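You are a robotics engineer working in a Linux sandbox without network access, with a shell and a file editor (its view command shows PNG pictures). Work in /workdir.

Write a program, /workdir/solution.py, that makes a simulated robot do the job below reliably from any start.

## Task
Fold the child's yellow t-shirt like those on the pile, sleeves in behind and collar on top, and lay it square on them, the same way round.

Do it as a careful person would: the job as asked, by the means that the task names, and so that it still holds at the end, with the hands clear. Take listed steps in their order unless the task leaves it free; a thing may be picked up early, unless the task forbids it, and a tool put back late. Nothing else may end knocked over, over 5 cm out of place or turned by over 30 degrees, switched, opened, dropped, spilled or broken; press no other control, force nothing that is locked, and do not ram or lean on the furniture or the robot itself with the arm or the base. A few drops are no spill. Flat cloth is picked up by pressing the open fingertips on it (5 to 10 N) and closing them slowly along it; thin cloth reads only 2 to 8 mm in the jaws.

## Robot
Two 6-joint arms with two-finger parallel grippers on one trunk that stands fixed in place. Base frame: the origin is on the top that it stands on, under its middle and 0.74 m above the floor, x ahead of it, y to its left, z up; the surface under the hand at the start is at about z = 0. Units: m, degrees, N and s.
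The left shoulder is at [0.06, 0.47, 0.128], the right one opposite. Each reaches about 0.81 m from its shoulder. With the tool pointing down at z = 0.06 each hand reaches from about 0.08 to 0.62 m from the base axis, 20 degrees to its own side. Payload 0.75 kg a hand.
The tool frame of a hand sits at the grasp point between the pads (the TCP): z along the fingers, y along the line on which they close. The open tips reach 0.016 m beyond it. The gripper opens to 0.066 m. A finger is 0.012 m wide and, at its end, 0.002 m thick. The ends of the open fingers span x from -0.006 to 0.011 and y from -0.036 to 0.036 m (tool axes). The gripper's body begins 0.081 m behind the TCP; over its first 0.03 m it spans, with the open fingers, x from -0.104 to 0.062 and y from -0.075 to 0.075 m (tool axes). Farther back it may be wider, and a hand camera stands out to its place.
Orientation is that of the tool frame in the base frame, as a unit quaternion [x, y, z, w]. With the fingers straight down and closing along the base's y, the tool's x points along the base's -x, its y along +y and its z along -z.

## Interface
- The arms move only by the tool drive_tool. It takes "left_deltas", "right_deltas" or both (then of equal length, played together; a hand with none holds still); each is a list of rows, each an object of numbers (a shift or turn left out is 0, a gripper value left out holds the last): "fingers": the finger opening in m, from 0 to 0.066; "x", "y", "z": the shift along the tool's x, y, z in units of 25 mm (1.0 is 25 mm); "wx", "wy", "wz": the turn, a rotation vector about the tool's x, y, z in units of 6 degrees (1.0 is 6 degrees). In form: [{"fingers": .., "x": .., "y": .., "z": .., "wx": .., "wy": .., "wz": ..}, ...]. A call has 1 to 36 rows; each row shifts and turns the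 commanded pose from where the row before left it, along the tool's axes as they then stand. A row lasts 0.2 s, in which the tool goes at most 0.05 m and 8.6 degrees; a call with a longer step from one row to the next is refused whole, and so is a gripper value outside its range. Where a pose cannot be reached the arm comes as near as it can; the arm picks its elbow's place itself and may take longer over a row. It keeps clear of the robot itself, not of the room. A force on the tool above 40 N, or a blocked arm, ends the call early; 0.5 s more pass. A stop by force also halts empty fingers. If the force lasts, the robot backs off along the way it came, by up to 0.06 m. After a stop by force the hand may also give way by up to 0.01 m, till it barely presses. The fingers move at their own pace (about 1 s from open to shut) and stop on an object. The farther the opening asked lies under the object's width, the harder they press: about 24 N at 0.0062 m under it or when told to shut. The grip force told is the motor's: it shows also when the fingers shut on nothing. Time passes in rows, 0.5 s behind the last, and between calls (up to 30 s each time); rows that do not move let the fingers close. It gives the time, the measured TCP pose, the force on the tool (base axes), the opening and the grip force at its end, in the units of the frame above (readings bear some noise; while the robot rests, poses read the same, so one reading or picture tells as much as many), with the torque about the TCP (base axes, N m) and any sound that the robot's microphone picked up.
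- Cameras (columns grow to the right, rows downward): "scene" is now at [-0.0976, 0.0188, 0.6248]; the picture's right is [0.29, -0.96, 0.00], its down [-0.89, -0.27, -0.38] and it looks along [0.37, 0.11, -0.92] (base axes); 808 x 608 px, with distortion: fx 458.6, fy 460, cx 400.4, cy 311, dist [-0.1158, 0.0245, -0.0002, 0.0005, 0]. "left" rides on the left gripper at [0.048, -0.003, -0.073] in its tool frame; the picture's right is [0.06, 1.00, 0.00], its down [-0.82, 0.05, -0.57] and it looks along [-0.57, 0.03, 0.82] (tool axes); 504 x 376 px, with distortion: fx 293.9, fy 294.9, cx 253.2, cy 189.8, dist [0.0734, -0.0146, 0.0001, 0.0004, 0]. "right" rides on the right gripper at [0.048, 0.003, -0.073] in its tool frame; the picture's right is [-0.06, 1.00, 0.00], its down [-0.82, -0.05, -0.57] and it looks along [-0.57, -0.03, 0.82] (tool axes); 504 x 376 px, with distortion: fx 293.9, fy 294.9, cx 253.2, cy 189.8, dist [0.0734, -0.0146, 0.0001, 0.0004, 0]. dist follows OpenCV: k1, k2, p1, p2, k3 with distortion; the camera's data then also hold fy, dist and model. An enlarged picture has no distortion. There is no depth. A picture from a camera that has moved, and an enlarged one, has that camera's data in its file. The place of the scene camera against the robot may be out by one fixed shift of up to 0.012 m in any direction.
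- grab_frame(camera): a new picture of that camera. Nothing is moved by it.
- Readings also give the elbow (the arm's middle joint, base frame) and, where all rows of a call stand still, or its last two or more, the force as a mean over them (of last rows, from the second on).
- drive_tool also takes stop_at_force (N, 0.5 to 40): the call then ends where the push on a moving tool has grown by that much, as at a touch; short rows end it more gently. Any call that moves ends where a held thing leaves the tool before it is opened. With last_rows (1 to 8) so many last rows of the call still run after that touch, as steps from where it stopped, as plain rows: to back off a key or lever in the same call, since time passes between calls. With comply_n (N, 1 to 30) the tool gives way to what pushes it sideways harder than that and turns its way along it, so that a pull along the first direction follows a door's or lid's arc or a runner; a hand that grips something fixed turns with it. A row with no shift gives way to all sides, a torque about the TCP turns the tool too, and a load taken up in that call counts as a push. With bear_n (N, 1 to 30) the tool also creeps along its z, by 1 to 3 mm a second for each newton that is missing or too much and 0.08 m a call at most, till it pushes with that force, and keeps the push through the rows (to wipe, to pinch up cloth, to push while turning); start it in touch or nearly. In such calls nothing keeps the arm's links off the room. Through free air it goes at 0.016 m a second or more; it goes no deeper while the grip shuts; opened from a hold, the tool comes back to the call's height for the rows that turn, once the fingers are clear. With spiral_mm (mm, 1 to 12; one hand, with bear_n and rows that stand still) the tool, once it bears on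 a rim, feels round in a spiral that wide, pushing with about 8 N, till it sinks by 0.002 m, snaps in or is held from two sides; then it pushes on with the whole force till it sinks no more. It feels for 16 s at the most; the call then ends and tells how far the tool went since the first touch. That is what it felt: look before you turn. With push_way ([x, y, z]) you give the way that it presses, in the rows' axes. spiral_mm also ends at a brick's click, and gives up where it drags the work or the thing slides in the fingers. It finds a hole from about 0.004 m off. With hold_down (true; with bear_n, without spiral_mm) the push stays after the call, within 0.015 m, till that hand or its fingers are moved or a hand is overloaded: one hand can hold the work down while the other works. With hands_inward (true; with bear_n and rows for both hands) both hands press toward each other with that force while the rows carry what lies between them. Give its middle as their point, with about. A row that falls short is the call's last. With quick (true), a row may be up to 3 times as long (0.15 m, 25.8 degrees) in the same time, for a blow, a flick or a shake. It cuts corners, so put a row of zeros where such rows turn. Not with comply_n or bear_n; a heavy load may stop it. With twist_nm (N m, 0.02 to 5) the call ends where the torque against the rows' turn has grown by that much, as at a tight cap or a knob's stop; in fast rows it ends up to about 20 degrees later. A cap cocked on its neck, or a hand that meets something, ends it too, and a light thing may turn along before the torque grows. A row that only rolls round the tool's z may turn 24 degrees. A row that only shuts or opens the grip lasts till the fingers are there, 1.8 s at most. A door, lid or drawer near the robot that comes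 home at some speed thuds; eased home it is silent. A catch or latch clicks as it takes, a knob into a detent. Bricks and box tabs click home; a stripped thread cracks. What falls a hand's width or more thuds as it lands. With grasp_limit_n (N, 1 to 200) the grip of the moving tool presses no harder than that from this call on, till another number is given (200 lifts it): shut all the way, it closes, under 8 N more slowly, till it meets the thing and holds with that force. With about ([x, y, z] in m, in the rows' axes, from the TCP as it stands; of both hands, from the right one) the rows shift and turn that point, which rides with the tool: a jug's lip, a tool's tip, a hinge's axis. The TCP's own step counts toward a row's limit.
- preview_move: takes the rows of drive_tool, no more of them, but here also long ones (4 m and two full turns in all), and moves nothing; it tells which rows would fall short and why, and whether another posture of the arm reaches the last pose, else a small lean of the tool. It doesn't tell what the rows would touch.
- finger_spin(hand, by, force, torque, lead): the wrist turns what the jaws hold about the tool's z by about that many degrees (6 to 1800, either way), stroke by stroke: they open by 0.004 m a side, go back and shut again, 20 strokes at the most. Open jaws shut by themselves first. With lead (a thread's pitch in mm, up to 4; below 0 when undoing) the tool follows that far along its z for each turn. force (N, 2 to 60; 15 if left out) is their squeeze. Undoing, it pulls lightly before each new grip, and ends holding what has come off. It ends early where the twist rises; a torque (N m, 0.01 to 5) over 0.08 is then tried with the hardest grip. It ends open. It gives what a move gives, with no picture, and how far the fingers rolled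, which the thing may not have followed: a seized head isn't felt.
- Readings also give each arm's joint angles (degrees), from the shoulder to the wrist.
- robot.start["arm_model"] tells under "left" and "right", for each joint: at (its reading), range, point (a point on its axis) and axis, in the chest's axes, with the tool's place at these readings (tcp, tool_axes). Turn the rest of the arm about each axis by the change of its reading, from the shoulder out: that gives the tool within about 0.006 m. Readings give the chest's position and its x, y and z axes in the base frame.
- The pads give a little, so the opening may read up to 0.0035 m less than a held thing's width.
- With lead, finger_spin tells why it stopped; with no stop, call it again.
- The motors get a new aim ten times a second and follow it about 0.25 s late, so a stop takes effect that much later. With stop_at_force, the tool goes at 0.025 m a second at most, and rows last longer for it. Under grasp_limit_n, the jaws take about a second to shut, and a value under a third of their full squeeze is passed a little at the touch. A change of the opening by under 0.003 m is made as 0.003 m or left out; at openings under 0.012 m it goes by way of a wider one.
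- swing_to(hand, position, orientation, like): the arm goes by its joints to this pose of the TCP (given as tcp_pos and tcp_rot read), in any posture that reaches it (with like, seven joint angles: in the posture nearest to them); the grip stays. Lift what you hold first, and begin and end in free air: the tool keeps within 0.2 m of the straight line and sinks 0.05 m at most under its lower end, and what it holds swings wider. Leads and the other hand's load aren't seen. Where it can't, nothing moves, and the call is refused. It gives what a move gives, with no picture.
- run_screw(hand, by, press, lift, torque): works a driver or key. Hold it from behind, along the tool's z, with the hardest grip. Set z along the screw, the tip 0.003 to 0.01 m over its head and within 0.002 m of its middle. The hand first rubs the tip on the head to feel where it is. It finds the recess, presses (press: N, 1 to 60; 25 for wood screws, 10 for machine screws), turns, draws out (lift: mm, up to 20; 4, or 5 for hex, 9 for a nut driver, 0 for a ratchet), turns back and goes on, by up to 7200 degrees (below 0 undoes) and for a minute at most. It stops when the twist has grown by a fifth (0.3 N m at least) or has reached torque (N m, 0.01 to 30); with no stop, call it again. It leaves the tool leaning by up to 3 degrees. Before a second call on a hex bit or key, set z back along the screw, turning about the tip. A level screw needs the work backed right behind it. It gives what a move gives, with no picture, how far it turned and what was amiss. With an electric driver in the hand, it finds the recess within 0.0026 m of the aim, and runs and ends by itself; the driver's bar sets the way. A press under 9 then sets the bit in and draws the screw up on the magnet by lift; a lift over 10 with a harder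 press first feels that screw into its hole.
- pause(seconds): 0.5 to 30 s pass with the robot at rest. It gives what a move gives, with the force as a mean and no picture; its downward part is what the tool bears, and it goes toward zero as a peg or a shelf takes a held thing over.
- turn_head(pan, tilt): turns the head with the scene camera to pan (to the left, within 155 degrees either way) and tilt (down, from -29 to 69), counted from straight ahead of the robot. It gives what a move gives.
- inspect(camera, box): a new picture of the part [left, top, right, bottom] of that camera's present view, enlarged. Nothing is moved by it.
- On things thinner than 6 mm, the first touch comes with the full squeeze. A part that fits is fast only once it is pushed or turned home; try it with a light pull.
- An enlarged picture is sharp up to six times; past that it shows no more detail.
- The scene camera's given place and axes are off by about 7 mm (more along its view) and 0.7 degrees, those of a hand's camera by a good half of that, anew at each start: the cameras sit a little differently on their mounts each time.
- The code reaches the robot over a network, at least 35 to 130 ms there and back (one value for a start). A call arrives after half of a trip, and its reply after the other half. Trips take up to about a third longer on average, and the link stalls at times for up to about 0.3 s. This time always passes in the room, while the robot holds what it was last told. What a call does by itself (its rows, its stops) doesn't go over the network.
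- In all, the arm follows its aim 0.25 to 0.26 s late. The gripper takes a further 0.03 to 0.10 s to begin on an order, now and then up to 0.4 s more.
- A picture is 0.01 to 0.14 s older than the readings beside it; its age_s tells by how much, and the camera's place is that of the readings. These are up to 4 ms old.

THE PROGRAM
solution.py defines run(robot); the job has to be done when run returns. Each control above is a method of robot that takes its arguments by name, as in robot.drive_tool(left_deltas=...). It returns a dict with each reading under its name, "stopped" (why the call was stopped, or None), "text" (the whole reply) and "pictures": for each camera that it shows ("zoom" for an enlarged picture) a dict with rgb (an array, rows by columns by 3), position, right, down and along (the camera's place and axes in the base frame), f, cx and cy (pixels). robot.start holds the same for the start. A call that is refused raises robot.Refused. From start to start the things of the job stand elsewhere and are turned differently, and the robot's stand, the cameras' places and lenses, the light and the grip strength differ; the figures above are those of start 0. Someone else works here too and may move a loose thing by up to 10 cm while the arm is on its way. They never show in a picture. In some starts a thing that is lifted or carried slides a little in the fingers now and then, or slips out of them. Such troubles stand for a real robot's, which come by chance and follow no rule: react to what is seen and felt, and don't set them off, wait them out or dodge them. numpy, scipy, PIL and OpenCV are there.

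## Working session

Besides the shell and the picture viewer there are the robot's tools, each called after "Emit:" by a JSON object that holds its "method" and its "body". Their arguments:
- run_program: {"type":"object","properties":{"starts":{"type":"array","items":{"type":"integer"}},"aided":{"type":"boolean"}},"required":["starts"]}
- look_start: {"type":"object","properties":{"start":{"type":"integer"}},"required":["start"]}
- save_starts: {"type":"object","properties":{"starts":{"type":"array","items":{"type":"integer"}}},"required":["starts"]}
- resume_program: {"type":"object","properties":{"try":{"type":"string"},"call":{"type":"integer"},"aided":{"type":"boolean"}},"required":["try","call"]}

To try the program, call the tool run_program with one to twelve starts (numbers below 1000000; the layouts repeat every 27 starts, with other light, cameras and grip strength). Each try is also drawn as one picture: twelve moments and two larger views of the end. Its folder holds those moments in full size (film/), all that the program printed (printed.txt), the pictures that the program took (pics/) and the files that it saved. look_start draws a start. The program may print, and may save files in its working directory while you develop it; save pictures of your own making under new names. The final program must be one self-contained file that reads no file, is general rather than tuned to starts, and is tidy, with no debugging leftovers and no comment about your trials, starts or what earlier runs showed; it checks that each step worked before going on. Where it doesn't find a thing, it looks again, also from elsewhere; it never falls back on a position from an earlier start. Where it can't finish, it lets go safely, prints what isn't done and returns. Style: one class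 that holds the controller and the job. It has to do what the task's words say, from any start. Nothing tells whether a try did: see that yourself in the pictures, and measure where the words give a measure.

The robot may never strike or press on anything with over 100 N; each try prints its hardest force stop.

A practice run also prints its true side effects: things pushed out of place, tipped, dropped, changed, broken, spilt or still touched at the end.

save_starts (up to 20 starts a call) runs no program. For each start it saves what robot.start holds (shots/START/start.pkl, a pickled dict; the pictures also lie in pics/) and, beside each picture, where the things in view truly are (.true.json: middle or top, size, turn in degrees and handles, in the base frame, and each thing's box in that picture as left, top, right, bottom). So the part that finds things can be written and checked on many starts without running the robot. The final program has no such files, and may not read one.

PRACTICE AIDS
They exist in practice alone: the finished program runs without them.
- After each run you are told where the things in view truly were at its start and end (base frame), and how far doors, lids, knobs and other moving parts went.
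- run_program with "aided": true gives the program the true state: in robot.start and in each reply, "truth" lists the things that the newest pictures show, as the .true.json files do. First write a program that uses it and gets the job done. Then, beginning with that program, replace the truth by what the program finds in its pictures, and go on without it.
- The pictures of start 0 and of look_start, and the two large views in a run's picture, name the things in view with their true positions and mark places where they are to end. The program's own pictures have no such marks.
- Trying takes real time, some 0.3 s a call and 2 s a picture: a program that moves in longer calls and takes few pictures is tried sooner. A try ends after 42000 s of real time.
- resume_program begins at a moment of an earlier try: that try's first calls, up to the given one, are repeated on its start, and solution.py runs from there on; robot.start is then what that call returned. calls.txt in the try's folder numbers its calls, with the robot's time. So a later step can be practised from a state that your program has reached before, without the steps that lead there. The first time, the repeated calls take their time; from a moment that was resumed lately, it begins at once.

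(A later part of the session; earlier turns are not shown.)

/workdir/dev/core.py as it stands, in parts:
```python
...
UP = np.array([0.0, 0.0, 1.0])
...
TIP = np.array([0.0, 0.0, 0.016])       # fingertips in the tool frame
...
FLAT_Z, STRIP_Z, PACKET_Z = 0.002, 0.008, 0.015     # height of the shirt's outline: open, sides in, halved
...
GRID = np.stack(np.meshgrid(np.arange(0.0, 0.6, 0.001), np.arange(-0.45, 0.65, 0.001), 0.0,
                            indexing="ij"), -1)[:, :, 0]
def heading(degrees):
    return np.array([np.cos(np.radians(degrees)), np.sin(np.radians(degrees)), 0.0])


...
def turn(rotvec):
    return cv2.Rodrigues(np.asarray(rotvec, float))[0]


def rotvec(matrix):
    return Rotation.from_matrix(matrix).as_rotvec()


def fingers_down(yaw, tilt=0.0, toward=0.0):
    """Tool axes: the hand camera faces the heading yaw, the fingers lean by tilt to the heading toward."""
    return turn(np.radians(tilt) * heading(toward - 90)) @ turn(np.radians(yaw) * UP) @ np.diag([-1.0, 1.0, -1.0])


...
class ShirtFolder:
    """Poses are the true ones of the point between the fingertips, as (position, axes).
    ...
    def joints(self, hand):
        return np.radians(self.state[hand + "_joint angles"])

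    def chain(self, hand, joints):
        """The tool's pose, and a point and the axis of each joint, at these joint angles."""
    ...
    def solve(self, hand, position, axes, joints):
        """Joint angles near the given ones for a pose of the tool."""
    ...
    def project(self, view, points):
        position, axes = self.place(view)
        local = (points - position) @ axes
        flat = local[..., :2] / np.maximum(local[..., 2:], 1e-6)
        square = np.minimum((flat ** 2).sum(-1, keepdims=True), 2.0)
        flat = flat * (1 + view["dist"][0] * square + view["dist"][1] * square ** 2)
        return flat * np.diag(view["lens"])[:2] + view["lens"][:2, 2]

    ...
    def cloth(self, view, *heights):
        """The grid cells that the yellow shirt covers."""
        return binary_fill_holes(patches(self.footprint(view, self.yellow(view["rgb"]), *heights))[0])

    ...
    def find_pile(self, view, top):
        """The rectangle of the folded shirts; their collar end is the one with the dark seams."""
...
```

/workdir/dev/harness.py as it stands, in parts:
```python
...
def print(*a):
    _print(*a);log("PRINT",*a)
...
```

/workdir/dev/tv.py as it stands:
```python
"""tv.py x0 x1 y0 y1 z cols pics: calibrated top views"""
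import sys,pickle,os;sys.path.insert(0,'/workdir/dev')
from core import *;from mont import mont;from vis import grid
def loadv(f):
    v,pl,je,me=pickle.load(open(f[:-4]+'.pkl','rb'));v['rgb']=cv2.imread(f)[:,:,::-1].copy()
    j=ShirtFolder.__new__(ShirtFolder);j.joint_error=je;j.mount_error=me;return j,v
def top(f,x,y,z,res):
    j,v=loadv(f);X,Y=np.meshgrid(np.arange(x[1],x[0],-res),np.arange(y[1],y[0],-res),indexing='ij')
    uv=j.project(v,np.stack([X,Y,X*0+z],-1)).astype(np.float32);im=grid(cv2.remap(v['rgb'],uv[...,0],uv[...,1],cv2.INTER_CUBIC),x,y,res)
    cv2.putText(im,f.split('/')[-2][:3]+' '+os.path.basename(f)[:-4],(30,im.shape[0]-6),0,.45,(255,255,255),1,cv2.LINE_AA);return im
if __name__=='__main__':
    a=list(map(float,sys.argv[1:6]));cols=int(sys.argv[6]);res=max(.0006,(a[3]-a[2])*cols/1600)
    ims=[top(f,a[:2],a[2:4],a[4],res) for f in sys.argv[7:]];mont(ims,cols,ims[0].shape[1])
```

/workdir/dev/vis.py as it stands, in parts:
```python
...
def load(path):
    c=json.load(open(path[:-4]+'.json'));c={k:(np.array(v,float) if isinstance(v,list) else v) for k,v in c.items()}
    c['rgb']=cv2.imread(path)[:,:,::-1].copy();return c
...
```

```bash
cd /workdir/dev; sed -n 295,520p core.py
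```

```text
    def picture(self, camera, box=None):
        """A picture with the camera's place as the robot gives it."""
        reply = self.robot.inspect(camera=camera, box=box) if box else self.robot.grab_frame(camera=camera)
        shot = next(iter(reply["pictures"].values()))
        lens = np.array([[shot["f"], 0, shot["cx"]], [0, shot.get("fy", shot["f"]), shot["cy"]], [0, 0, 1]])
        axes = Rotation.from_matrix(np.transpose([shot["right"], shot["down"], shot["along"]])).as_matrix()
        hinges = self.chain(camera, self.joints(camera))[2] if camera in HANDS else None
        return dict(camera=camera, rgb=shot["rgb"], lens=lens, dist=np.array(shot.get("dist", np.zeros(5)), float),
                    given=(np.array(shot["position"]), axes), hinges=hinges)

    def place(self, view):
        """The true position and axes of the camera that took the picture."""
        position, axes = view["given"]
        error = self.mount_error[view["camera"]]
        position, axes = position + axes @ error[3:], axes @ turn(error[:3])
        if view["hinges"] is None:
            return position, axes
        shift, turned = self.displacement(view["hinges"], self.joint_error[view["camera"]])
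        return turned @ position + shift, turned @ axes

    def project(self, view, points):
        position, axes = self.place(view)
        local = (points - position) @ axes
        flat = local[..., :2] / np.maximum(local[..., 2:], 1e-6)
        square = np.minimum((flat ** 2).sum(-1, keepdims=True), 2.0)
        flat = flat * (1 + view["dist"][0] * square + view["dist"][1] * square ** 2)
        return flat * np.diag(view["lens"])[:2] + view["lens"][:2, 2]

    def meet(self, view, rays, height):
        """Where rays of the camera meet a level plane."""
        position, axes = self.place(view)
        rays = rays @ axes.T
        return position + rays * ((height - position[2]) / rays[:, 2:])

    def from_above(self, view, image, height):
        """The image laid out on the millimetre grid of a level plane."""
        pixels = self.project(view, GRID + height * UP).astype(np.float32)
        return cv2.remap(image, pixels[..., 0], pixels[..., 1], cv2.INTER_LINEAR)

    def footprint(self, view, mask, *heights):
        """The grid cells that a thing covers, given its mask in a picture and the heights of its rim."""
        cells = np.all([self.from_above(view, mask.astype(np.uint8) * 255, height) > 127 for height in heights], 0)
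        return grown(shrunk(cells, 1.5), 1.5)

    def close_up(self, points, margin=0.04):
        """An enlarged scene picture of the surroundings of these points."""
        corners = np.array(np.meshgrid(*zip(points.min(0) - margin * LEVEL, points.max(0) + margin))).reshape(3, -1).T
        pixels, size = self.project(self.overview, corners), self.overview["rgb"].shape[1::-1]
        return self.picture("scene", np.r_[pixels.min(0).clip(0, size), pixels.max(0).clip(0, size)].astype(int).tolist())

    # ---------------------------------------------------------------- seeing the shirt

    @staticmethod
    def yellow(rgb):
        hue, saturation, value = cv2.split(cv2.cvtColor(cv2.GaussianBlur(rgb, (0, 0), 0.7), cv2.COLOR_RGB2HSV))
        return (hue > 14) & (hue < 36) & (saturation > 120) & (value > 40)

    def cloth(self, view, *heights):
        """The grid cells that the yellow shirt covers."""
        return binary_fill_holes(patches(self.footprint(view, self.yellow(view["rgb"]), *heights))[0])

    def look(self, *heights):
        """Finds the shirt in the whole scene, then takes its outline from an enlarged picture."""
        self.overview = self.picture("scene")
        mask = self.cloth(self.overview, *heights)
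        require(mask.sum() > 8000, "the yellow shirt is not in sight")
        return self.cloth(self.close_up(GRID[mask] + heights[0] * UP), *heights)

    @staticmethod
    def edge(points, along, side, first, last):
        """A point on the left (side 1) or right edge between two parts of the length, and the edge's direction."""
        across = np.cross(UP, along)
        u, v = points @ along, side * points @ across
        stations = u.min() + np.ptp(u) * np.linspace(first, last, 9)
        reach = side * np.array([v[np.abs(u - station) < 0.003].max() for station in stations])
        slope = np.polyfit(stations, reach, 1)[0]
        return stations.mean() * along + reach.mean() * across, heading(bearing(along + slope * across))

    def rectangle(self, mask, along):
        """The rectangle that a folded shirt fills, and how far cloth juts out of it."""
        left, right = (self.edge(GRID[mask], along, side, 0.2, 0.85)[0] for side in (1, -1))
        across, middle = np.cross(UP, along), (left + right) / 2
        u, v = (GRID[mask] - middle) @ along, (GRID[mask] - middle) @ across
        near, far, width = u.min(), u[np.abs(v) < 0.015].max(initial=0), (left - right) @ across
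        return dict(along=along, across=across, length=far - near, width=width, mask=mask,
                    collar=middle + near * along, end=middle + far * along, centre=middle + (near + far) / 2 * along,
                    jut=max(np.abs(v).max() - width / 2, u.max() - far))

    def measure_folded(self, height):
        """The rectangle of the shirt with its sides folded in, running midway between these."""
        mask, along = self.look(height), self.shirt["along"]
        for _ in range(3):
            along = heading(bearing(sum(self.edge(GRID[mask], along, side, 0.2, 0.85)[1] for side in (1, -1))))
        return self.rectangle(mask, along)

    def measure_laid(self):
        """The rectangle of the shirt on the pile, running as the pile does."""
        top = self.pile["top"]
        mask = self.cloth(self.close_up(GRID[self.pile["mask"]] + top * UP, 0.06), top + 0.006, top + 0.018)
        require(mask.sum() > 8000, "the shirt is not seen on the pile")
        return self.rectangle(mask, self.pile["along"])

    def measure_open_shirt(self, mask):
        """The direction and half the body's width of the shirt as it lies spread out."""
        points = GRID[mask]
        centre, sample, filled = points.mean(0), points[::37], mask.astype(np.float32)

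        def symmetry(angle):
            across = heading(angle + 90)
            mirrored = sample - 2 * np.outer((sample - centre) @ across, across)
            return map_coordinates(filled, ((mirrored - GRID[0, 0]) * 1000).T[:2], order=1).mean()

        angle = max(np.arange(0, 180, 3.0), key=symmetry)
        angle = max(angle + np.arange(-3, 3, 0.2), key=symmetry)
        require(len(points) > 30000 and symmetry(angle) > 0.9, "the shirt is not seen lying spread out")
        along, across = heading(angle), heading(angle + 90)
        sleeve = points[np.argmax(np.abs((points - centre) @ across))]
        along = along * np.sign((centre - sleeve) @ along)
        left, right = (self.edge(points, along, side, 0.6, 0.95)[0] for side in (1, -1))
        return dict(along=along, half_width=np.linalg.norm(left - right) / 2)

    # ---------------------------------------------------------------- seeing the pile

    def tints(self, view):
        """The picture's colours relative to the bare table's, scaled to full brightness."""
        rgb = cv2.GaussianBlur(view["rgb"], (0, 0), 1.0).astype(np.float32) + 4
        table = self.from_above(view, rgb, 0.0)[::4, ::4][GRID[::4, ::4, 0] < 0.4]
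        table = table[table.min(1) > 0.6 * table.max(1) + 10]
        require(len(table) > 0, "the table is not in sight")
        rgb = rgb / np.median(table / table.mean(1, keepdims=True), 0)
        return rgb / rgb.max(2, keepdims=True)

    def coloured(self, view):
        """The mask of what is neither grey nor the yellow shirt with its print."""
        shirt = grown(binary_fill_holes(patches(self.yellow(view["rgb"]))[0]), 3)
        if shirt.mean() < 0.004:
            shirt[:] = False
        return (self.tints(view).min(2) < 0.79) & (view["rgb"].max(2) > 45) & ~shirt

    def find_pile(self, view, top):
        """The rectangle of the folded shirts; their collar end is the one with the dark seams."""
        cells = self.footprint(view, binary_fill_holes(self.coloured(view)), RIM * top)
        for mask in patches(grown(shrunk(cells, 5), 5)):
            _, sides, angle = cv2.minAreaRect(GRID[mask][:, :2].astype(np.float32))
            if 0.11 < min(sides) and max(sides) < 0.26 and mask.sum() * 1e-6 > 0.75 * sides[0] * sides[1]:
                inner, tints = shrunk(mask, 12), self.from_above(view, self.tints(view), RIM * top)
                tint = np.median(tints[inner], 0)
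                plain = inner & ~grown(inner & (np.linalg.norm(tints - tint, axis=2) > 0.2), 5)
                light = cv2.GaussianBlur(self.from_above(view, view["rgb"].max(2), RIM * top), (0, 0), 1.5)
                seams = cv2.morphologyEx(light, cv2.MORPH_BLACKHAT, np.ones((15, 15)))[plain].astype(float) ** 2
                way = GRID[plain].mean(0) - np.average(GRID[plain], 0, seams + 1e-3)
                along = max((heading(angle + 90 * quarter) for quarter in range(4)), key=way.dot)
                require(way @ along > 0.012, "it does not show which way round the pile lies")
                return dict(self.rectangle(mask, along), top=top, tint=tint)
        raise RuntimeError("the pile of folded shirts is not in sight")

    def measure_pile(self):
        """Finds the pile, and its height as that at which the scene and the hand camera see the same pattern."""
        pile = self.find_pile(self.overview, 0.03)
        scene = self.close_up(GRID[pile["mask"]])
        self.move({"left": (pile["centre"] + [0.0, -0.02, 0.18], fingers_down(0, 20, 180), OPEN)}, 0.04)
        views = scene, self.picture("left")
        self.park(["left"])
        points, tints = GRID[shrunk(pile["mask"], 25)][::5], [self.tints(view) for view in views]

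        def likeness(height):
            seen = [np.array([map_coordinates(plane, self.project(view, points + height * UP).T[::-1], order=1)
                              for plane in tint.transpose(2, 0, 1)]) for view, tint in zip(views, tints)]
            return np.corrcoef([(colours - colours.mean(1, keepdims=True)).ravel() for colours in seen])[0, 1]

        top = max(np.arange(0.01, 0.12, 0.001), key=likeness)
        require(likeness(top) > 0.6, "the cameras disagree about the pile")
        return self.find_pile(scene, top)

    # ---------------------------------------------------------------- calibration

    def outline(self, view):
        """Rays to the shirt's edge in a hand camera's picture, but for where fingers hide it."""
        mask = patches(self.yellow(view["rgb"]))[0]
        if mask.mean() < 0.02:
            return np.zeros((0, 3))
        value = view["rgb"].max(2)
        hidden = grown(value < 0.55 * np.median(value[mask]), 5)
        hidden[:4] = hidden[-4:] = hidden[:, :4] = hidden[:, -4:] = True
        edge = max(cv2.findContours(mask.astype(np.uint8), cv2.RETR_EXTERNAL, cv2.CHAIN_APPROX_NONE)[0], key=len)[::6]
        rays = np.c_[cv2.undistortPoints(edge.astype(float), view["lens"], view["dist"])[:, 0], np.ones(len(edge))]
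        steep = rays @ view["given"][1][2] < -0.4 * np.linalg.norm(rays, axis=1)
        return rays[steep & ~hidden[edge[:, 0, 1], edge[:, 0, 0]]]

    def fit_errors(self, scene, views):
        """Fits joint and camera errors that make all pictures agree on the shirt's edge; gives the misfit left."""
        mask = shrunk(grown(patches(self.yellow(scene["rgb"]))[0], 2), 2).astype(np.uint8)
        distance = cv2.distanceTransform(1 - mask, cv2.DIST_L2, 5) - cv2.distanceTransform(mask, cv2.DIST_L2, 5)
        distance = cv2.GaussianBlur(distance, (0, 0), 1.5).astype(float) * 1.15 * scene["given"][0][2] / scene["lens"][0, 0]
        outlines = [self.outline(view) for view in views]
        arm = np.r_[np.radians([1.5, 1.0, 0.01, 1.0, 3.0, 1.5, 2.0]), np.radians([0.3] * 3), [0.003] * 3]
        spread = np.r_[arm, arm, np.radians([0.5] * 3), [0.008] * 3]

        def misfit(errors):
            parts = np.split(errors * spread, [7, 13, 20, 26])
            self.joint_error = dict(left=parts[0], right=parts[2])
            self.mount_error = dict(left=parts[1], right=parts[3], scene=parts[4])
            points = np.vstack([self.meet(view, rays, FLAT_Z) for view, rays in zip(views, outlines)])
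            return map_coordinates(distance, self.project(scene, points).T[::-1], order=1, mode="nearest")

        def cost(errors, reach):
            miss = misfit(errors) / reach
            return np.r_[np.sign(miss) * np.sqrt(np.log1p(miss ** 2)) * reach / 0.006, errors]

        errors = np.zeros(len(spread))
        for reach in (0.02, 0.006, 0.002):
            errors = least_squares(cost, errors, args=(reach,), max_nfev=12).x
        return np.median(np.abs(misfit(errors)))

    def calibrate(self):
        """Shows the shirt to both hand cameras from several postures, and fits the arms' errors to that."""
        # shift from the shirt's middle (ahead, to the hand's own side, up), yaw, tilt, toward
        postures = [((0.13, 0.11, 0.10), 0, 0, 0), ((-0.03, 0.13, 0.12), 60, 0, 0), ((-0.01, 0.14, 0.15), -90, 0, 0),
                    ((0.13, 0.12, 0.06), -90, 15, -90), ((0.05, 0.06, 0.07), -90, 30, 180),
                    ((-0.06, -0.10, 0.08), -90, 35, -90), ((-0.07, -0.16, 0.05), -90, 40, -90)]
        mask = self.cloth(self.overview, FLAT_Z)
        scene, views = self.close_up(GRID[mask]), []
        for hand, side in zip(HANDS, (1, -1)):
            for shift, yaw, tilt, toward in postures:
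                position = GRID[mask].mean(0) + np.multiply(shift, [1, side, 1])
```

View /workdir/m_over.png

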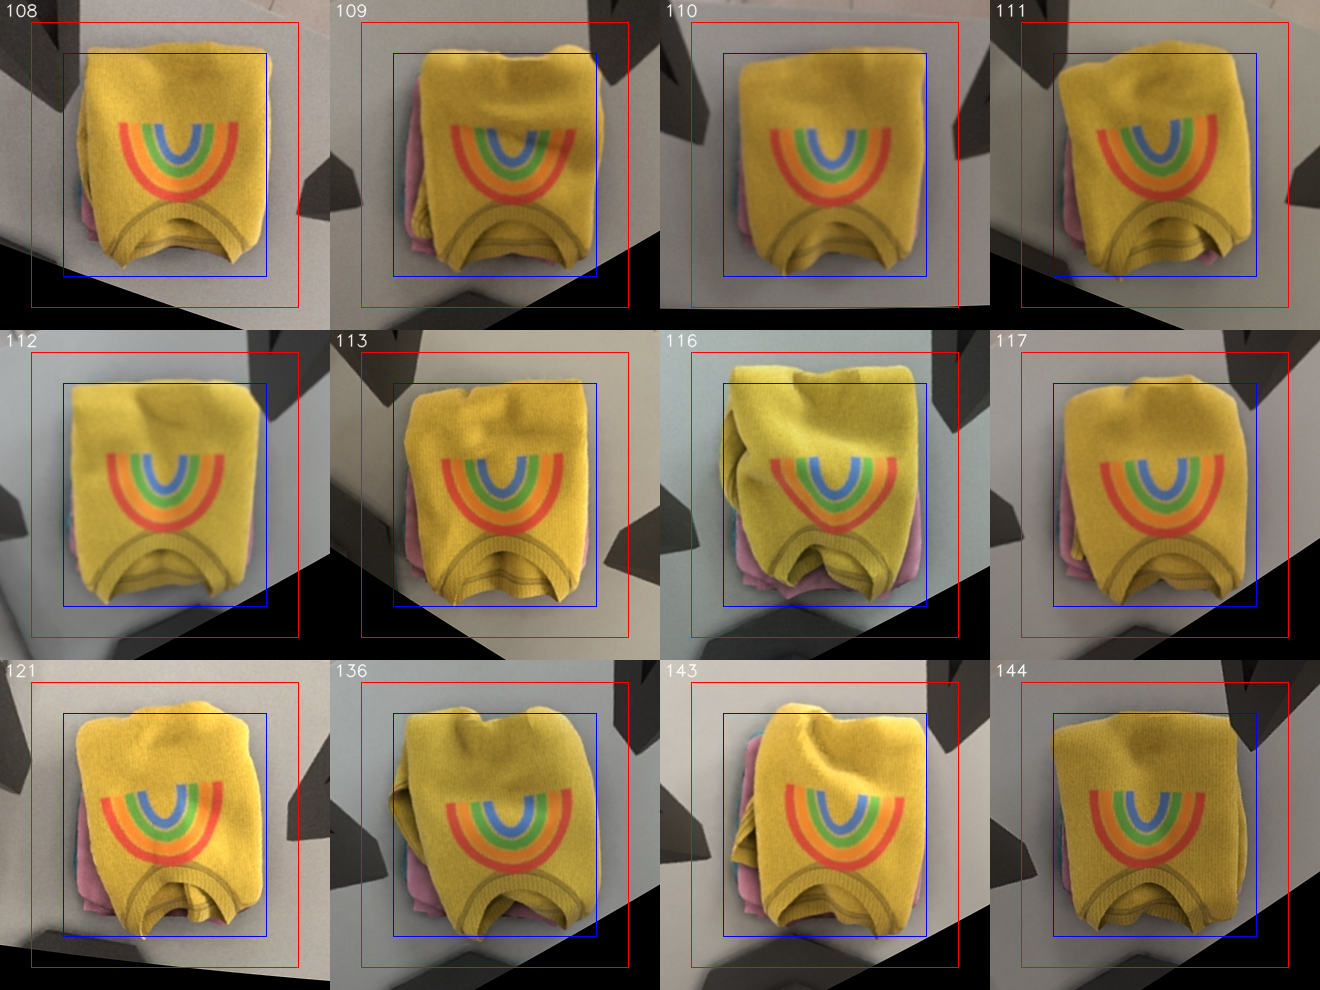

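```bash
cd /workdir/dev; cat harness.py; cat base.py; cat h7.py; cat mk.py; cat q.py
```

```text
import time as _t, pickle as _p, base64 as _b, zlib as _z, sys as _s, traceback as _tb
_LOG=open("log.txt","w");_T0=_t.time();_print=print
def fmt(x):
    if isinstance(x,np.ndarray): return str((x*1e3).round().astype(int))
    if isinstance(x,(float,np.floating)): return f"{x:.4f}"
    if isinstance(x,dict) and 'mask' in x: return ' '.join(f"{k}={fmt(x[k])}" for k in('length','width','jut','collar','end','top') if k in x)+f" ang={bearing(x['along']):.1f}"
    return str(x)
def log(*a): _LOG.write(" ".join(map(fmt,a))+"\n");_LOG.flush()
def print(*a):
    _print(*a);log("PRINT",*a)
def caller(skip):
    f=_s._getframe(2)
    while f.f_code.co_name in skip or f.f_code.co_name.startswith('<'): f=f.f_back
    return f.f_code.co_name
class Count:
    def __init__(s,r): s._r=r;s.start=r.start;s.n=0;s.Refused=r.Refused;s.last_truth=None
    def __getattr__(s,k):
        f=getattr(s._r,k)
        def g(**a):
            s.n+=1;o=f(**a)
            if o.get('truth') and a.get('camera')=='scene': s.last_truth=o['truth']
            return o
        return g
class Dev(ShirtFolder):
    def __init__(s,robot):
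        r=Count(robot);s.npic=0
        if STATE:
            s.__dict__.update(_p.loads(_z.decompress(_b.b64decode(STATE))));r.n=s.ncall;s.robot=r
        else: super().__init__(r)
    def checkpoint(s,name):
        s.ncall=s.robot.n;d={k:v for k,v in s.__dict__.items() if k!='robot' and not k.isupper()}
        d['state']={k:v for k,v in s.state.items() if k not in('pictures','truth')}
        d['overview']=dict(s.overview,rgb=s.overview['rgb']*0)
        _p.dump(d,open(f'ck_{name}.pkl','wb'));log('== CHECKPOINT',name,'call',s.ncall)
    def drive(s,rows):
        n=caller(('move','follow','shift','drive'))
        try: return super().drive(rows)
        finally:
            o=s.state
            for l in o['text'].split('\n'):
                if not l.startswith(('left_','right_','time_s','chest','head','left joints','right joints','truth')): log('   >>',l[:200])
            if n not in('calibrate','park','evaluate') or o['stopped']:
              for h in rows:
                p,R=s.pose(h)
                log(f"#{s.robot.n} {n[:9]} {h[0]} t{o['time_s']:.0f} r{_t.time()-_T0:.0f}",p,'e',p-s.goal[h][0],'F',o[h+'_ft_force'],'op',str(round(o[h+'_opening']*1e3,1)),o['stopped'] or '')
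    def picture(s,camera,box=None):
        n=caller(('close_up','picture','look','measure_folded','measure_laid'))
        v=super().picture(camera,box);s.npic+=1;name=f"p{s.npic:02d}_{n}_{'z' if box else camera[0]}"
        cv2.imwrite(name+'.png',v['rgb'][:,:,::-1])
        _p.dump((dict(v,rgb=None),s.place(v),s.joint_error,s.mount_error),open(name+'.pkl','wb'))
        if n!='calibrate': log('   pic',name)
        return v
    def truth(s,tag,every=False):
        for t in s.robot.last_truth or []:
            if every or 'yellow' in t['name']: log('TRUTH',tag,{k:v for k,v in t.items() if k not in('box','own_corners')})
    def measure_folded(s,z):
        r=super().measure_folded(z);P=GRID[r['mask']];u=(P-r['collar'])@r['along'];v=(P-r['collar'])@r['across']
        st=np.linspace(.03,r['length']-.015,7)
        log('FOLDED',r,'L',np.array([v[abs(u-t)<.003].max() for t in st]),'R',np.array([v[abs(u-t)<.003].min() for t in st]));s.truth('f');return r
    def measure_laid(s):
        r=super().measure_laid();M=np.array([s.pile['along'],s.pile['across']]);log('LAID',r,'off',M@(r['centre']-s.pile['centre']),'collar',M@(r['collar']-s.pile['centre']));return r
    def find_pile(s,v,top):
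        r=super().find_pile(v,top);log('PILE',r,r['centre']);return r
    def fit_errors(s,*a):
        r=super().fit_errors(*a);log('MISFIT',r);return r
    def back_out(s):
        log('BACKOUT',_tb.format_exc().strip().split('\n')[-1],[f.name for f in _tb.extract_tb(_s.exc_info()[2])]);super().back_out()
    def evaluate(s):
        """views for a visual hull of the result"""
        c,top,ya=s.pile['centre'],s.pile['top'],bearing(s.pile['along']);A=s.pile['along']
        s.close_up(GRID[s.pile['mask']]+top*UP,.05);s.picture('scene');s.truth('end',True)
        for p,R in((c+[.02,-.005,.27],fingers_down(0,24,180)),):
            s.move({'left':(s.goal['left'][0]*LEVEL+.25*UP,None,None)})
            s.move({'left':(p*LEVEL+.27*UP,R,OPEN)},.04);s.move({'left':(p,None,None)},.04);s.picture('left')
        s.move({'left':(s.goal['left'][0]*LEVEL+.25*UP,None,None)});s.park(['left'])

IDS={0: [0.3505, 0.227, 0.2043], 1: [0.3116, 0.1671, 0.2459], 2: [0.3802, 0.1716, 0.2042], 3: [0.3231, 0.1426, 0.2387], 4: [0.3681, 0.1966, 0.2048], 5: [0.3598, 0.2119, 0.2049], 6: [0.374, 0.1851, 0.204], 7: [0.2988, 0.1912, 0.3017], 8: [0.3039, 0.1818, 0.2776], 9: [0.3137, 0.1624, 0.242], 10: [0.3176, 0.1556, 0.2488], 11: [0.3122, 0.1655, 0.232], 12: [0.384, 0.1638, 0.2039], 13: [0.3086, 0.1739, 0.2809]}
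def which(robot): return min(IDS,key=lambda k:np.linalg.norm(np.array(IDS[k])-robot.start['left_tcp_pos']))
class X(Dev):
    def note(s,*a): log(*a)
    def fold_side(s,side):
        s.checkpoint('open' if side>0 else 'one');super().fold_side(side)
    def fold_in_half(s):
        s.checkpoint('two');super().fold_in_half()
    def stack(s):
        s.checkpoint('half');super().stack();s.measure_laid();s.checkpoint('laid');s.evaluate()
def run(robot):
    import os
    s=X(robot);v=V[int(os.getcwd().split('start')[-1].split('_')[0])%27%len(V)];log(v);s.__dict__.update(v);s.run()
class X(Dev):
    def note(s,*a): log(*a)
    def fold_side(s,side):
        s.checkpoint('open' if side>0 else 'one');super().fold_side(side)
    def fold_in_half(s):
        s.checkpoint('two');super().fold_in_half()
    def stack(s):
        s.checkpoint('half');super().stack();s.measure_laid();s.checkpoint('laid');s.evaluate()
def run(robot):
    import os
    s=X(robot);v=V[int(os.getcwd().split('start')[-1].split('_')[0])%len(V)];log(v);s.__dict__.update(v);s.run()
V=[dict(RELAY=0),dict(RELAY=1)]
"""mk.py experiment.py [run checkpoint]"""
import sys,base64,zlib,pickle
d='/workdir/dev/';st='None'
if len(sys.argv)>2:
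    b=open(f'/workdir/runs/{sys.argv[2]}/ck_{sys.argv[3]}.pkl','rb').read();st=repr(base64.b64encode(zlib.compress(b)).decode())
    print('resume',sys.argv[2],'call',pickle.loads(b)['ncall'])
core=open(d+'core.py').read().split('\n\ndef run(robot)')[0]
src=core+f'\nSTATE={st}\n'+open(d+'harness.py').read()+open(d+sys.argv[1]).read()
compile(src,'s','exec');open('/workdir/solution.py','w').write(src)
"""q.py runs..: neatness figures from the overhead picture"""
import sys,glob,re,ast
from tv import *
def pick(d,pat,i):
    f=sorted(glob.glob(f'{d}/p*_{pat}.png'),key=lambda f:int(os.path.basename(f)[1:].split('_')[0]));return f[i] if f and -len(f)<=i<len(f) else None
def truth(d,tag): return [ast.literal_eval(l.split(' ',2)[2]) for l in open(d+'/log.txt') if l.startswith('TRUTH '+tag)]
for run in sys.argv[1:]:
  for d in sorted(glob.glob(f'/workdir/runs/{run}_start*'),key=lambda d:int(d.split('start')[-1])):
    f=pick(d,'evaluate_l',0);L=open(d+'/log.txt').read()
    if not f: print(run,d.split('start')[-1],'FAIL',re.findall('PRINT (.*)',L));continue
    E=truth(d,'end');T=[t for t in E if 'pink' in t['name']][0];Y=[t for t in E if 'yellow' in t['name']][0]
    j,v=loadv(f);A=heading(T['yaw']-90);B=np.cross(UP,A);c=np.array(T['centre'])*LEVEL
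    g=(np.arange(300)-150)*.001;P=c+g[:,None,None]*A+g[None,:,None]*B+.057*UP;uv=j.project(v,P).astype(np.float32)
    m=cv2.remap(j.yellow(v['rgb']).astype(np.uint8)*255,uv[...,0],uv[...,1],cv2.INTER_LINEAR)>127;m=binary_fill_holes(patches(m)[0])
    p=np.argwhere(m)-150;(_,sz,an)=cv2.minAreaRect(p.astype(np.float32));an=(an+45)%90-45
    u0,u1=p[:,0].min(),p[:,0].max();w=[int(np.ptp(p[p[:,0]==u,1])) for u in(u0+35,(u0+u1)//2,u1-18)]
    nk=((np.array(Y['neck'])-c)@B)*1e3-(p[:,1].min()+p[:,1].max())/2
    ops=re.findall(r' take_pack .* op ([\d.]+)',L);pk=re.findall(r'FOLDED length=(\S+) width=(\S+).* ang=(\S+)',L)[1]
    print(run,d.split('start')[-1],f"rect {max(sz):.0f}x{min(sz):.0f} ang {an:.0f} fill {m.sum()/sz[0]/sz[1]:.2f} w {w} edges u {u0+89},{u1-89} v {p[:,1].min()+81},{p[:,1].max()-81} neck {nk:.0f} top {Y['top_z']*1e3:.0f} op {'>'.join(ops[:2])} |",re.sub(r"['{} ]|SCOOP_","",L.split('\n')[0])[:60],'BACKOUT'*L.count('BACKOUT'),'>>'*L.count('>>'))
```

```bash
cd /workdir/runs; for d in 022_start*; do echo $d $(grep -h "^TRUTH" $d/log.txt | grep yellow | grep -o "'top_z': [0-9.]*" | cut -d' ' -f2); done; grep -h "^TRUTH end" 022_start108/log.txt | cut -c1-700; grep -n -B6 -A12 BACKOUT 020_start63/log.txt | cut -c1-220 | head -70
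```

```text
022_start108 0.024 0.038 0.038 0.085
022_start109 0.026 0.037 0.037 0.086
022_start110 0.022 0.04 0.04 0.078
022_start111 0.023 0.035 0.035 0.078
022_start112 0.023 0.034 0.034 0.085
022_start113 0.023 0.035 0.035 0.079
022_start116 0.021 0.044 0.044 0.093
022_start117 0.025 0.047 0.047 0.082
022_start121 0.025 0.039 0.039 0.079
022_start136 0.022 0.042 0.042 0.086
022_start143 0.026 0.038 0.038 0.086
022_start144 0.023 0.04 0.04 0.079
TRUTH end {'name': 'yellow t-shirt', 'centre': [0.312, 0.371, 0.057], 'corners': [[0.204, 0.385, 0.053], [0.254, 0.278, 0.045], [0.404, 0.331, 0.057], [0.349, 0.461, 0.065]], 'top_z': 0.085, 'lies_open': 0.27, 'neck': [0.232, 0.334, 0.042]}
TRUTH end {'name': 'folded pink t-shirt', 'centre': [0.295, 0.366, 0.03], 'size': [0.163, 0.178, 0.02], 'yaw': 113.0, 'tilt': 0, 'foot_top_z': [0.02, 0.04]}
TRUTH end {'name': 'folded teal t-shirt', 'centre': [0.295, 0.369, 0.01], 'size': [0.163, 0.178, 0.02], 'yaw': 110.0, 'tilt': 0, 'foot_top_z': [-0.002, 0.022]}
111-#123 bring_ove l t153 r1087 [252  69 235] e [ 2 -1 -2] F [5.7, -11.9, 4.5] op 7.7 
112-   pic p49_bring_over_pile_s
113-#125 bring_ove l t157 r1156 [311 427 225] e [-1 -1 -1] F [4.1, -3.3, 2.0] op 7.5 
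114-   pic p50_bring_over_pile_s
115-#127 lay_packe l t160 r1228 [256 322  56] e [2 0 1] F [1.3, -1.6, 4.0] op 7.5 
116-   pic p51_lay_packet_z
117:BACKOUT RuntimeError: the shirt is not seen on the pile ['attempt', 'stack', 'stack', 'lay_packet', 'measure_laid', 'measure_laid', 'require']
118-#129 back_out l t165 r1317 [286 285 231] e [-1  1  0] F [-2.9, 6.1, -5.6] op 7.5 
119-#130 back_out l t170 r1398 [215  85  65] e [ 0 -2 -1] F [0.6, -1.1, 5.8] op 7.3 
120-#131 back_out l t171 r1418 [220  70  13] e [ 0 -4  8] F [-2.0, 1.0, 10.3] op 7.5 
121-#132 release l t172 r1437 [221  66  18] e [ 1 -9 12] F [-1.8, -1.0, 13.8] op 28.6 
122-#133 back_out l t174 r1454 [220  74  96] e [ 0 -1  1] F [0.6, 0.2, -5.4] op 30.4 
123-== CHECKPOINT half call 134
124-   pic p52_stack_s
125-   pic p53_stack_z
126-FOLDED length=0.1748 width=0.1304 jut=0.0152 collar=[138  34   0] end=[304  86   0] ang=17.4 L [71 77 62 60 63 59 58] R [-66 -80 -66 -60 -63 -59 -46]
127-TRUTH f {'name': 'yellow t-shirt', 'centre': [0.222, 0.059, 0.024], 'corners': [[0.126, 0.07, 0.008], [0.201, -0.031, 0.018], [0.292, 0.022, 0.008], [0.267, 0.129, 0.04]], 'top_z': 0.059, 'lies_open': 0.2, 'neck': [0
128-   pic p54_take_packet_s
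129-   pic p55_take_packet_z
--
138-#147 shut l t186 r1545 [225  76   9] e [  2 -10  13] F [-3.0, 6.8, 7.3] op 9.7 
139-   pic p58_take_packet_z
140-   >> left hand out of reach, approached as far as the arm can: row 1 (row 1: the arm can't take that pose from this posture; short by 0.031 m and 3.0 degrees)
141-#149 take_pack l t188 r1576 [223  84  13] e [0 0 0] F [0.8, 0.0, -1.4] op 9.5 
142-   >> left hand out of reach, approached as far as the arm can: row 1 (row 1: the arm can't take that pose from this posture; short by 0.028 m and 3.0 degrees)
143-#150 take_pack l t189 r1598 [222  85  15] e [0 0 0] F [-0.2, -0.2, -1.6] op 9.2 
144:BACKOUT RuntimeError: the place is out of the arm's reach ['attempt', 'stack', 'stack', 'take_packet', 'follow', 'require']
145-   >> left hand out of reach, approached as far as the arm can: row 2 (row 2: the arm can't take that pose from this posture; short by 0.017 m and 2.0 degrees)
146-#151 back_out l t191 r1633 [228  76  35] e [0 0 0] F [0.8, -1.2, 1.4] op 9.2 
147-#152 back_out l t192 r1653 [224  75  10] e [-1  0  1] F [-0.4, -0.8, 8.8] op 9.5 
148-#153 release l t193 r1670 [224  73  13] e [-1 -3  4] F [0.0, -0.9, 9.0] op 28.8 
149-#154 back_out l t194 r1692 [226  79  93] e [ 0  3 -6] F [0.5, 1.2, -5.5] op 30.4 
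150-== CHECKPOINT half call 155
151-   pic p59_stack_s
152-   pic p60_stack_z
153-FOLDED length=0.1765 width=0.1355 jut=0.0163 collar=[143  21   0] end=[307  85   0] ang=21.2 L [77 75 68 65 66 62 58] R [-81 -75 -64 -67 -67 -63 -47]
154-TRUTH f {'name': 'yellow t-shirt', 'centre': [0.224, 0.052, 0.021], 'corners': [[0.126, 0.074, 0.006], [0.206, -0.051, 0.012], [0.301, 0.019, 0.008], [0.265, 0.126, 0.026]], 'top_z': 0.049, 'lies_open': 0.22, 'neck':
155-   pic p61_take_packet_s
156-   pic p62_take_packet_z
--
176-#172 take_pack l t211 r1772 [219  98  17] e [0 0 0] F [0.2, 2.6, 1.4] op 18.0 
177-#173 take_pack l t213 r1798 [226  75   8] e [ 1 -7  6] F [-2.8, 6.8, 8.7] op 8.1 
178-#174 shut l t214 r1809 [225  74   7] e [ 1 -8  6] F [-1.9, 6.7, 9.0] op 8.1 
179-   pic p65_take_packet_z
180-   >> left hand out of reach, approached as far as the arm can: row 1 (row 1: the arm can't take that pose from this posture; short by 0.033 m and 3.0 degrees)
181-#176 take_pack l t215 r1826 [223  80   9] e [0 0 0] F [1.4, 0.3, -0.1] op 8.1 
182:BACKOUT RuntimeError: the place is out of the arm's reach ['attempt', 'stack', 'stack', 'take_packet', 'follow', 'require']
183-#177 back_out l t216 r1837 [225  71  12] e [ 0 -3  5] F [-1.1, -1.2, 3.0] op 8.1 
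184-#178 release l t216 r1851 [225  71  12] e [ 0 -3  4] F [-1.8, -2.2, 0.7] op 30.1 
185-   >> left hand out of reach, approached as far as the arm can: row 2 (row 2: joint 6 at its end (1 is at the shoulder); short by 0.011 m and 0.0 degrees)
186-#179 back_out l t218 r1866 [226  75  35] e [0 0 0] F [2.3, 1.0, -3.6] op 30.1 
187-   >> left hand out of reach, approached as far as the arm can: row 1 (row 1: joint 6 at its end (1 is at the shoulder); short by 0.032 m and 1.0 degrees)
188-#180 back_out l t219 r1877 [226  74  40] e [0 0 0] F [2.0, -0.8, -1.7] op 30.1 
189-   >> left hand out of reach, approached as far as the arm can: row 1 (row 1: joint 6 at its end (1 is at the shoulder); short by 0.045 m and 1.0 degrees)
190-#181 back_out l t220 r1885 [225  73  42] e [0 0 0] F [1.3, -0.8, -2.1] op 30.1 
191-PRINT Stopped: the place is out of the arm's reach. Not done: laying it square on the pile.
```

```bash
cd /workdir/dev; cat tv.py | head -30; ls ../shots | head -30; cat > kin.py <<'E'
import pickle,numpy as np
from core import *
class R: pass
r=R();r.start=pickle.load(open('/workdir/shots/0/start.pkl','rb'));j=ShirtFolder(r)
print(np.array(j.model['left']['range']).tolist(), j.model['left']['at'])
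def track(hand,poses,q=None):
    q=j.joints(hand) if q is None else q;p0,a0,_=j.chain(hand,q);p0=p0+a0@TIP;out=[]
    for p,a in poses:
        sw=rotvec(a@a0.T)
        for t in np.linspace(0,1,12)[1:]:
            aa=turn(sw*t)@a0;q=j.solve(hand,p0+(p-p0)*t-aa@TIP,aa,q)
        p0,a0=p,a;out.append(np.degrees(q))
    return np.array(out)
if __name__=='__main__':
  for end in ([.30,.02],[.27,.02],[.30,.08],[.30,-.05],[.35,.02]):
   for yaw in(-15,0,10,20):
    along=heading(yaw);grip=np.r_[end,0]-.025*along;ax=fingers_down(yaw-90,25,yaw+180)
    P=[(np.array([.33,.3,.24]),fingers_down(-35)),(grip+.1*UP,ax),(grip,ax)]+[(grip+(0.01+0.21*np.sin(a))*UP-(0.006+0.09*(1-np.cos(a)))*along,fingers_down(yaw-90,25*(1-a/np.pi*2),yaw+180)) for a in np.linspace(0,np.pi/2,6)[1:]]
    Q=track('left',P)[1:];print(end,yaw,'min',Q.min(0).round().astype(int),'max',Q.max(0).round().astype(int))
E
python3 kin.py
```

```text
"""tv.py x0 x1 y0 y1 z cols pics: calibrated top views"""
import sys,pickle,os;sys.path.insert(0,'/workdir/dev')
from core import *;from mont import mont;from vis import grid
def loadv(f):
    v,pl,je,me=pickle.load(open(f[:-4]+'.pkl','rb'));v['rgb']=cv2.imread(f)[:,:,::-1].copy()
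    j=ShirtFolder.__new__(ShirtFolder);j.joint_error=je;j.mount_error=me;return j,v
def top(f,x,y,z,res):
    j,v=loadv(f);X,Y=np.meshgrid(np.arange(x[1],x[0],-res),np.arange(y[1],y[0],-res),indexing='ij')
    uv=j.project(v,np.stack([X,Y,X*0+z],-1)).astype(np.float32);im=grid(cv2.remap(v['rgb'],uv[...,0],uv[...,1],cv2.INTER_CUBIC),x,y,res)
    cv2.putText(im,f.split('/')[-2][:3]+' '+os.path.basename(f)[:-4],(30,im.shape[0]-6),0,.45,(255,255,255),1,cv2.LINE_AA);return im
if __name__=='__main__':
    a=list(map(float,sys.argv[1:6]));cols=int(sys.argv[6]);res=max(.0006,(a[3]-a[2])*cols/1600)
    ims=[top(f,a[:2],a[2:4],a[4],res) for f in sys.argv[7:]];mont(ims,cols,ims[0].shape[1])
0
1
10
11
12
13
2
3
4
5
6
7
8
9
[[-175.0, 175.0], [-104.0, 70.0], [0.0, 0.0], [2.0, 178.0], [-175.0, 175.0], [-105.0, 126.0], [-175.0, 175.0]] [39.88, 4.72, 0.0, 88.73, 0.01, 87.91, 39.68]
[0.3, 0.02] -15 min [ 57  16   0  44   0  94 -50] max [ 74  50   0  68  17 109 -31]
[0.3, 0.02] 0 min [ 56  23   0  51   0  87 -38] max [ 75  47   0  61  21 102 -15]
[0.3, 0.02] 10 min [ 55  28   0  48   0  81 -31] max [ 76  45   0  66  23 104  -4]
[0.3, 0.02] 20 min [ 55  32   0  34   0  76 -23] max [ 76  42   0  70  25 110   6]
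[0.27, 0.02] -15 min [ 60  14   0  53   0  90 -48] max [ 77  46   0  70  18 104 -28]
[0.27, 0.02] 0 min [ 58  21   0  58   0  83 -37] max [ 79  43   0  68  21 100 -11]
[0.27, 0.02] 10 min [ 58  26   0  51   0  78 -30] max [ 79  41   0  72  24 103  -1]
[0.27, 0.02] 20 min [ 58  29   0  39   0  72 -22] max [ 79  39   0  76  26 107   9]
[0.3, 0.08] -15 min [ 53   4   0  67   0  85 -56] max [ 71  39   0  84  15 100 -34]
[0.3, 0.08] 0 min [ 52  10   0  72   0  80 -45] max [ 73  37   0  80  20  95 -17]
[0.3, 0.08] 10 min [ 51  14   0  70   0  75 -37] max [74 35  0 83 22 96 -6]
[0.3, 0.08] 20 min [ 51  18   0  63   0  71 -30] max [74 34  0 86 25 98  4]
[0.3, -0.05] -15 min [ 60  49   0 -15   0 106 -42] max [ 76  67   0  26  20 134 -29]
[0.3, -0.05] 0 min [ 59  44   0  11   0 107 -27] max [ 77  72   0  31  23 117 -13]
[0.3, -0.05] 10 min [ 59  27   0 -30   0  94 -21] max [ 77  71   0  57  26 138  -3]
[0.3, -0.05] 20 min [ 59  24   0 -46   0  87 -14] max [ 77  79   0  66  26 146   7]
[0.35, 0.02] -15 min [ 53  20   0  14   0  99 -51] max [ 68  62   0  62  18 123 -37]
[0.35, 0.02] 0 min [ 52  27   0  30   0  95 -39] max [ 69  55   0  50  21 112 -21]
[0.35, 0.02] 10 min [ 51  33   0  37   0  89 -32] max [ 70  52   0  52  22 109 -10]
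[0.35, 0.02] 20 min [ 51  40   0  12   0  83 -24] max [ 70  49   0  57  24 120   0]
```

```bash
cd /workdir/runs; for d in 021_start* 022_start*; do echo ${d:2} $(grep -h "^LAID" $d/log.txt | tail -1 | sed 's/collar=.*ang=[-0-9.]*//; s/collar \[.*//') $(grep -h "^PILE" $d/log.txt | tail -1 | cut -d' ' -f2-3) $(grep -h "^FOLDED" $d/log.txt | tail -1 | cut -d' ' -f2-4); done | sed 's/length=/L/g; s/width=/W/g; s/0\.//g'
```

```text
1_start81 LAID L1962 W1449 jut=0076 off [7 0] L1711 W1552 L1798 W1511 jut=0046
1_start82 LAID L1848 W1538 jut=0100 off [2 1] L1704 W1553 L1779 W1701 jut=0069
1_start83 LAID L1869 W1563 jut=0079 off [2 2] L1704 W1547 L1822 W1697 jut=0071
1_start84 LAID L1885 W1561 jut=0038 off [ 7 -1] L1710 W1545 L1778 W1628 jut=0036
1_start85 LAID L1886 W1476 jut=0095 off [6 0] L1708 W1598 L1802 W1610 jut=0033
1_start86 LAID L1924 W1445 jut=0050 off [ 7 -1] L1720 W1546 L1778 W1568 jut=0051
1_start87 LAID L2010 W1487 jut=0098 off [10 -2] L1702 W1538 L1818 W1626 jut=0028
1_start88 LAID L1853 W1489 jut=0060 off [5 1] L1705 W1537 L1758 W1570 jut=0068
1_start89 LAID L1843 W1523 jut=0089 off [ 2 -1] L1723 W1562 L1805 W1615 jut=0066
1_start90 LAID L1867 W1432 jut=0024 off [4 1] L1724 W1566 L1814 W1631 jut=0027
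1_start91 LAID L1828 W1440 jut=0132 off [-2 4] L1711 W1550 L1809 W1589 jut=0069
1_start92 LAID L1917 W1501 jut=0028 off [5 0] L1707 W1548 L1777 W1555 jut=0031
2_start108 LAID L1908 W1443 jut=0038 off [ 7 -2] L1717 W1547 L1793 W1586 jut=0042
2_start109 LAID L1760 W1375 jut=0066 off [ 5 -8] L1710 W1548 L1794 W1531 jut=0046
2_start110 LAID L1917 W1450 jut=0061 off [ 7 -4] L1711 W1545 L1786 W1530 jut=0028
2_start111 LAID L1997 W1408 jut=0102 off [12 -3] L1713 W1545 L1788 W1485 jut=0028
2_start112 LAID L1776 W1491 jut=0133 off [2 5] L1710 W1560 L1750 W1553 jut=0027
2_start113 LAID L1853 W1356 jut=0079 off [ 5 -3] L1709 W1540 L1806 W1566 jut=0039
2_start116 LAID L1847 W1448 jut=0174 off [13 4] L1708 W1541 L1871 W1595 jut=0037
2_start117 LAID L1871 W1405 jut=0062 off [ 3 -5] L1716 W1562 L1790 W1592 jut=0038
2_start121 LAID L2026 W1273 jut=0129 off [10 -7] L1711 W1551 L1798 W1477 jut=0019
2_start136 LAID L1886 W1439 jut=0143 off [ 4 -1] L1713 W1560 L1821 W1603 jut=0039
2_start143 LAID L1859 W1282 jut=0154 off [ 3 -6] L1700 W1543 L1753 W1506 jut=0028
2_start144 LAID L1814 W1374 jut=0250 off [ 1 -8] L1733 W1572 L1807 W1549 jut=0032
```

```bash
cd /workdir/dev; cat > bord.py <<'E'
import glob
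from tv import *
for d in sorted(glob.glob('/workdir/runs/02[12]_start*')):
    f=sorted(glob.glob(d+'/p*_sight_s.png'))[0];j,v=loadv(f);m=j.cloth(v,FLAT_Z);p=j.project(v,GRID[m]);H,W=v['rgb'].shape[:2]
    q=j.project(v,GRID[j.find_pile(v,.03)['mask']]+.02*UP)
    print(d[-8:],np.r_[p.min(0),[W,H]-p.max(0)].astype(int),np.r_[q.min(0),[W,H]-q.max(0)].astype(int))
E
python3 bord.py
```

```text
_start81 [322 278 254 150] [246 263 484 276]
_start82 [303 264 226 125] [197 257 495 249]
_start83 [304 279 237 119] [246 260 466 265]
_start84 [318 274 237 136] [220 260 502 270]
_start85 [320 279 249 140] [208 260 504 264]
_start86 [321 276 252 147] [233 273 488 253]
_start87 [312 270 215 115] [202 248 511 280]
_start88 [307 275 215 106] [227 254 484 269]
_start89 [318 281 251 137] [220 280 486 237]
_start90 [322 276 253 150] [238 267 475 257]
_start91 [301 260 209 113] [179 238 508 268]
_start92 [309 278 239 125] [224 277 493 250]
start108 [300 273 225 111] [205 254 506 267]
start109 [313 268 238 138] [217 262 485 254]
start110 [315 268 233 137] [257 249 457 277]
start111 [318 267 238 143] [220 253 502 277]
start112 [313 262 226 134] [188 240 513 276]
start113 [308 273 244 133] [214 272 501 246]
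start116 [317 276 236 130] [214 276 487 237]
start117 [308 275 240 127] [213 265 488 248]
start121 [327 270 253 160] [222 259 507 282]
start136 [319 272 241 142] [226 267 480 250]
start143 [316 272 242 140] [217 273 488 244]
start144 [310 265 208 115] [205 255 485 249]
```

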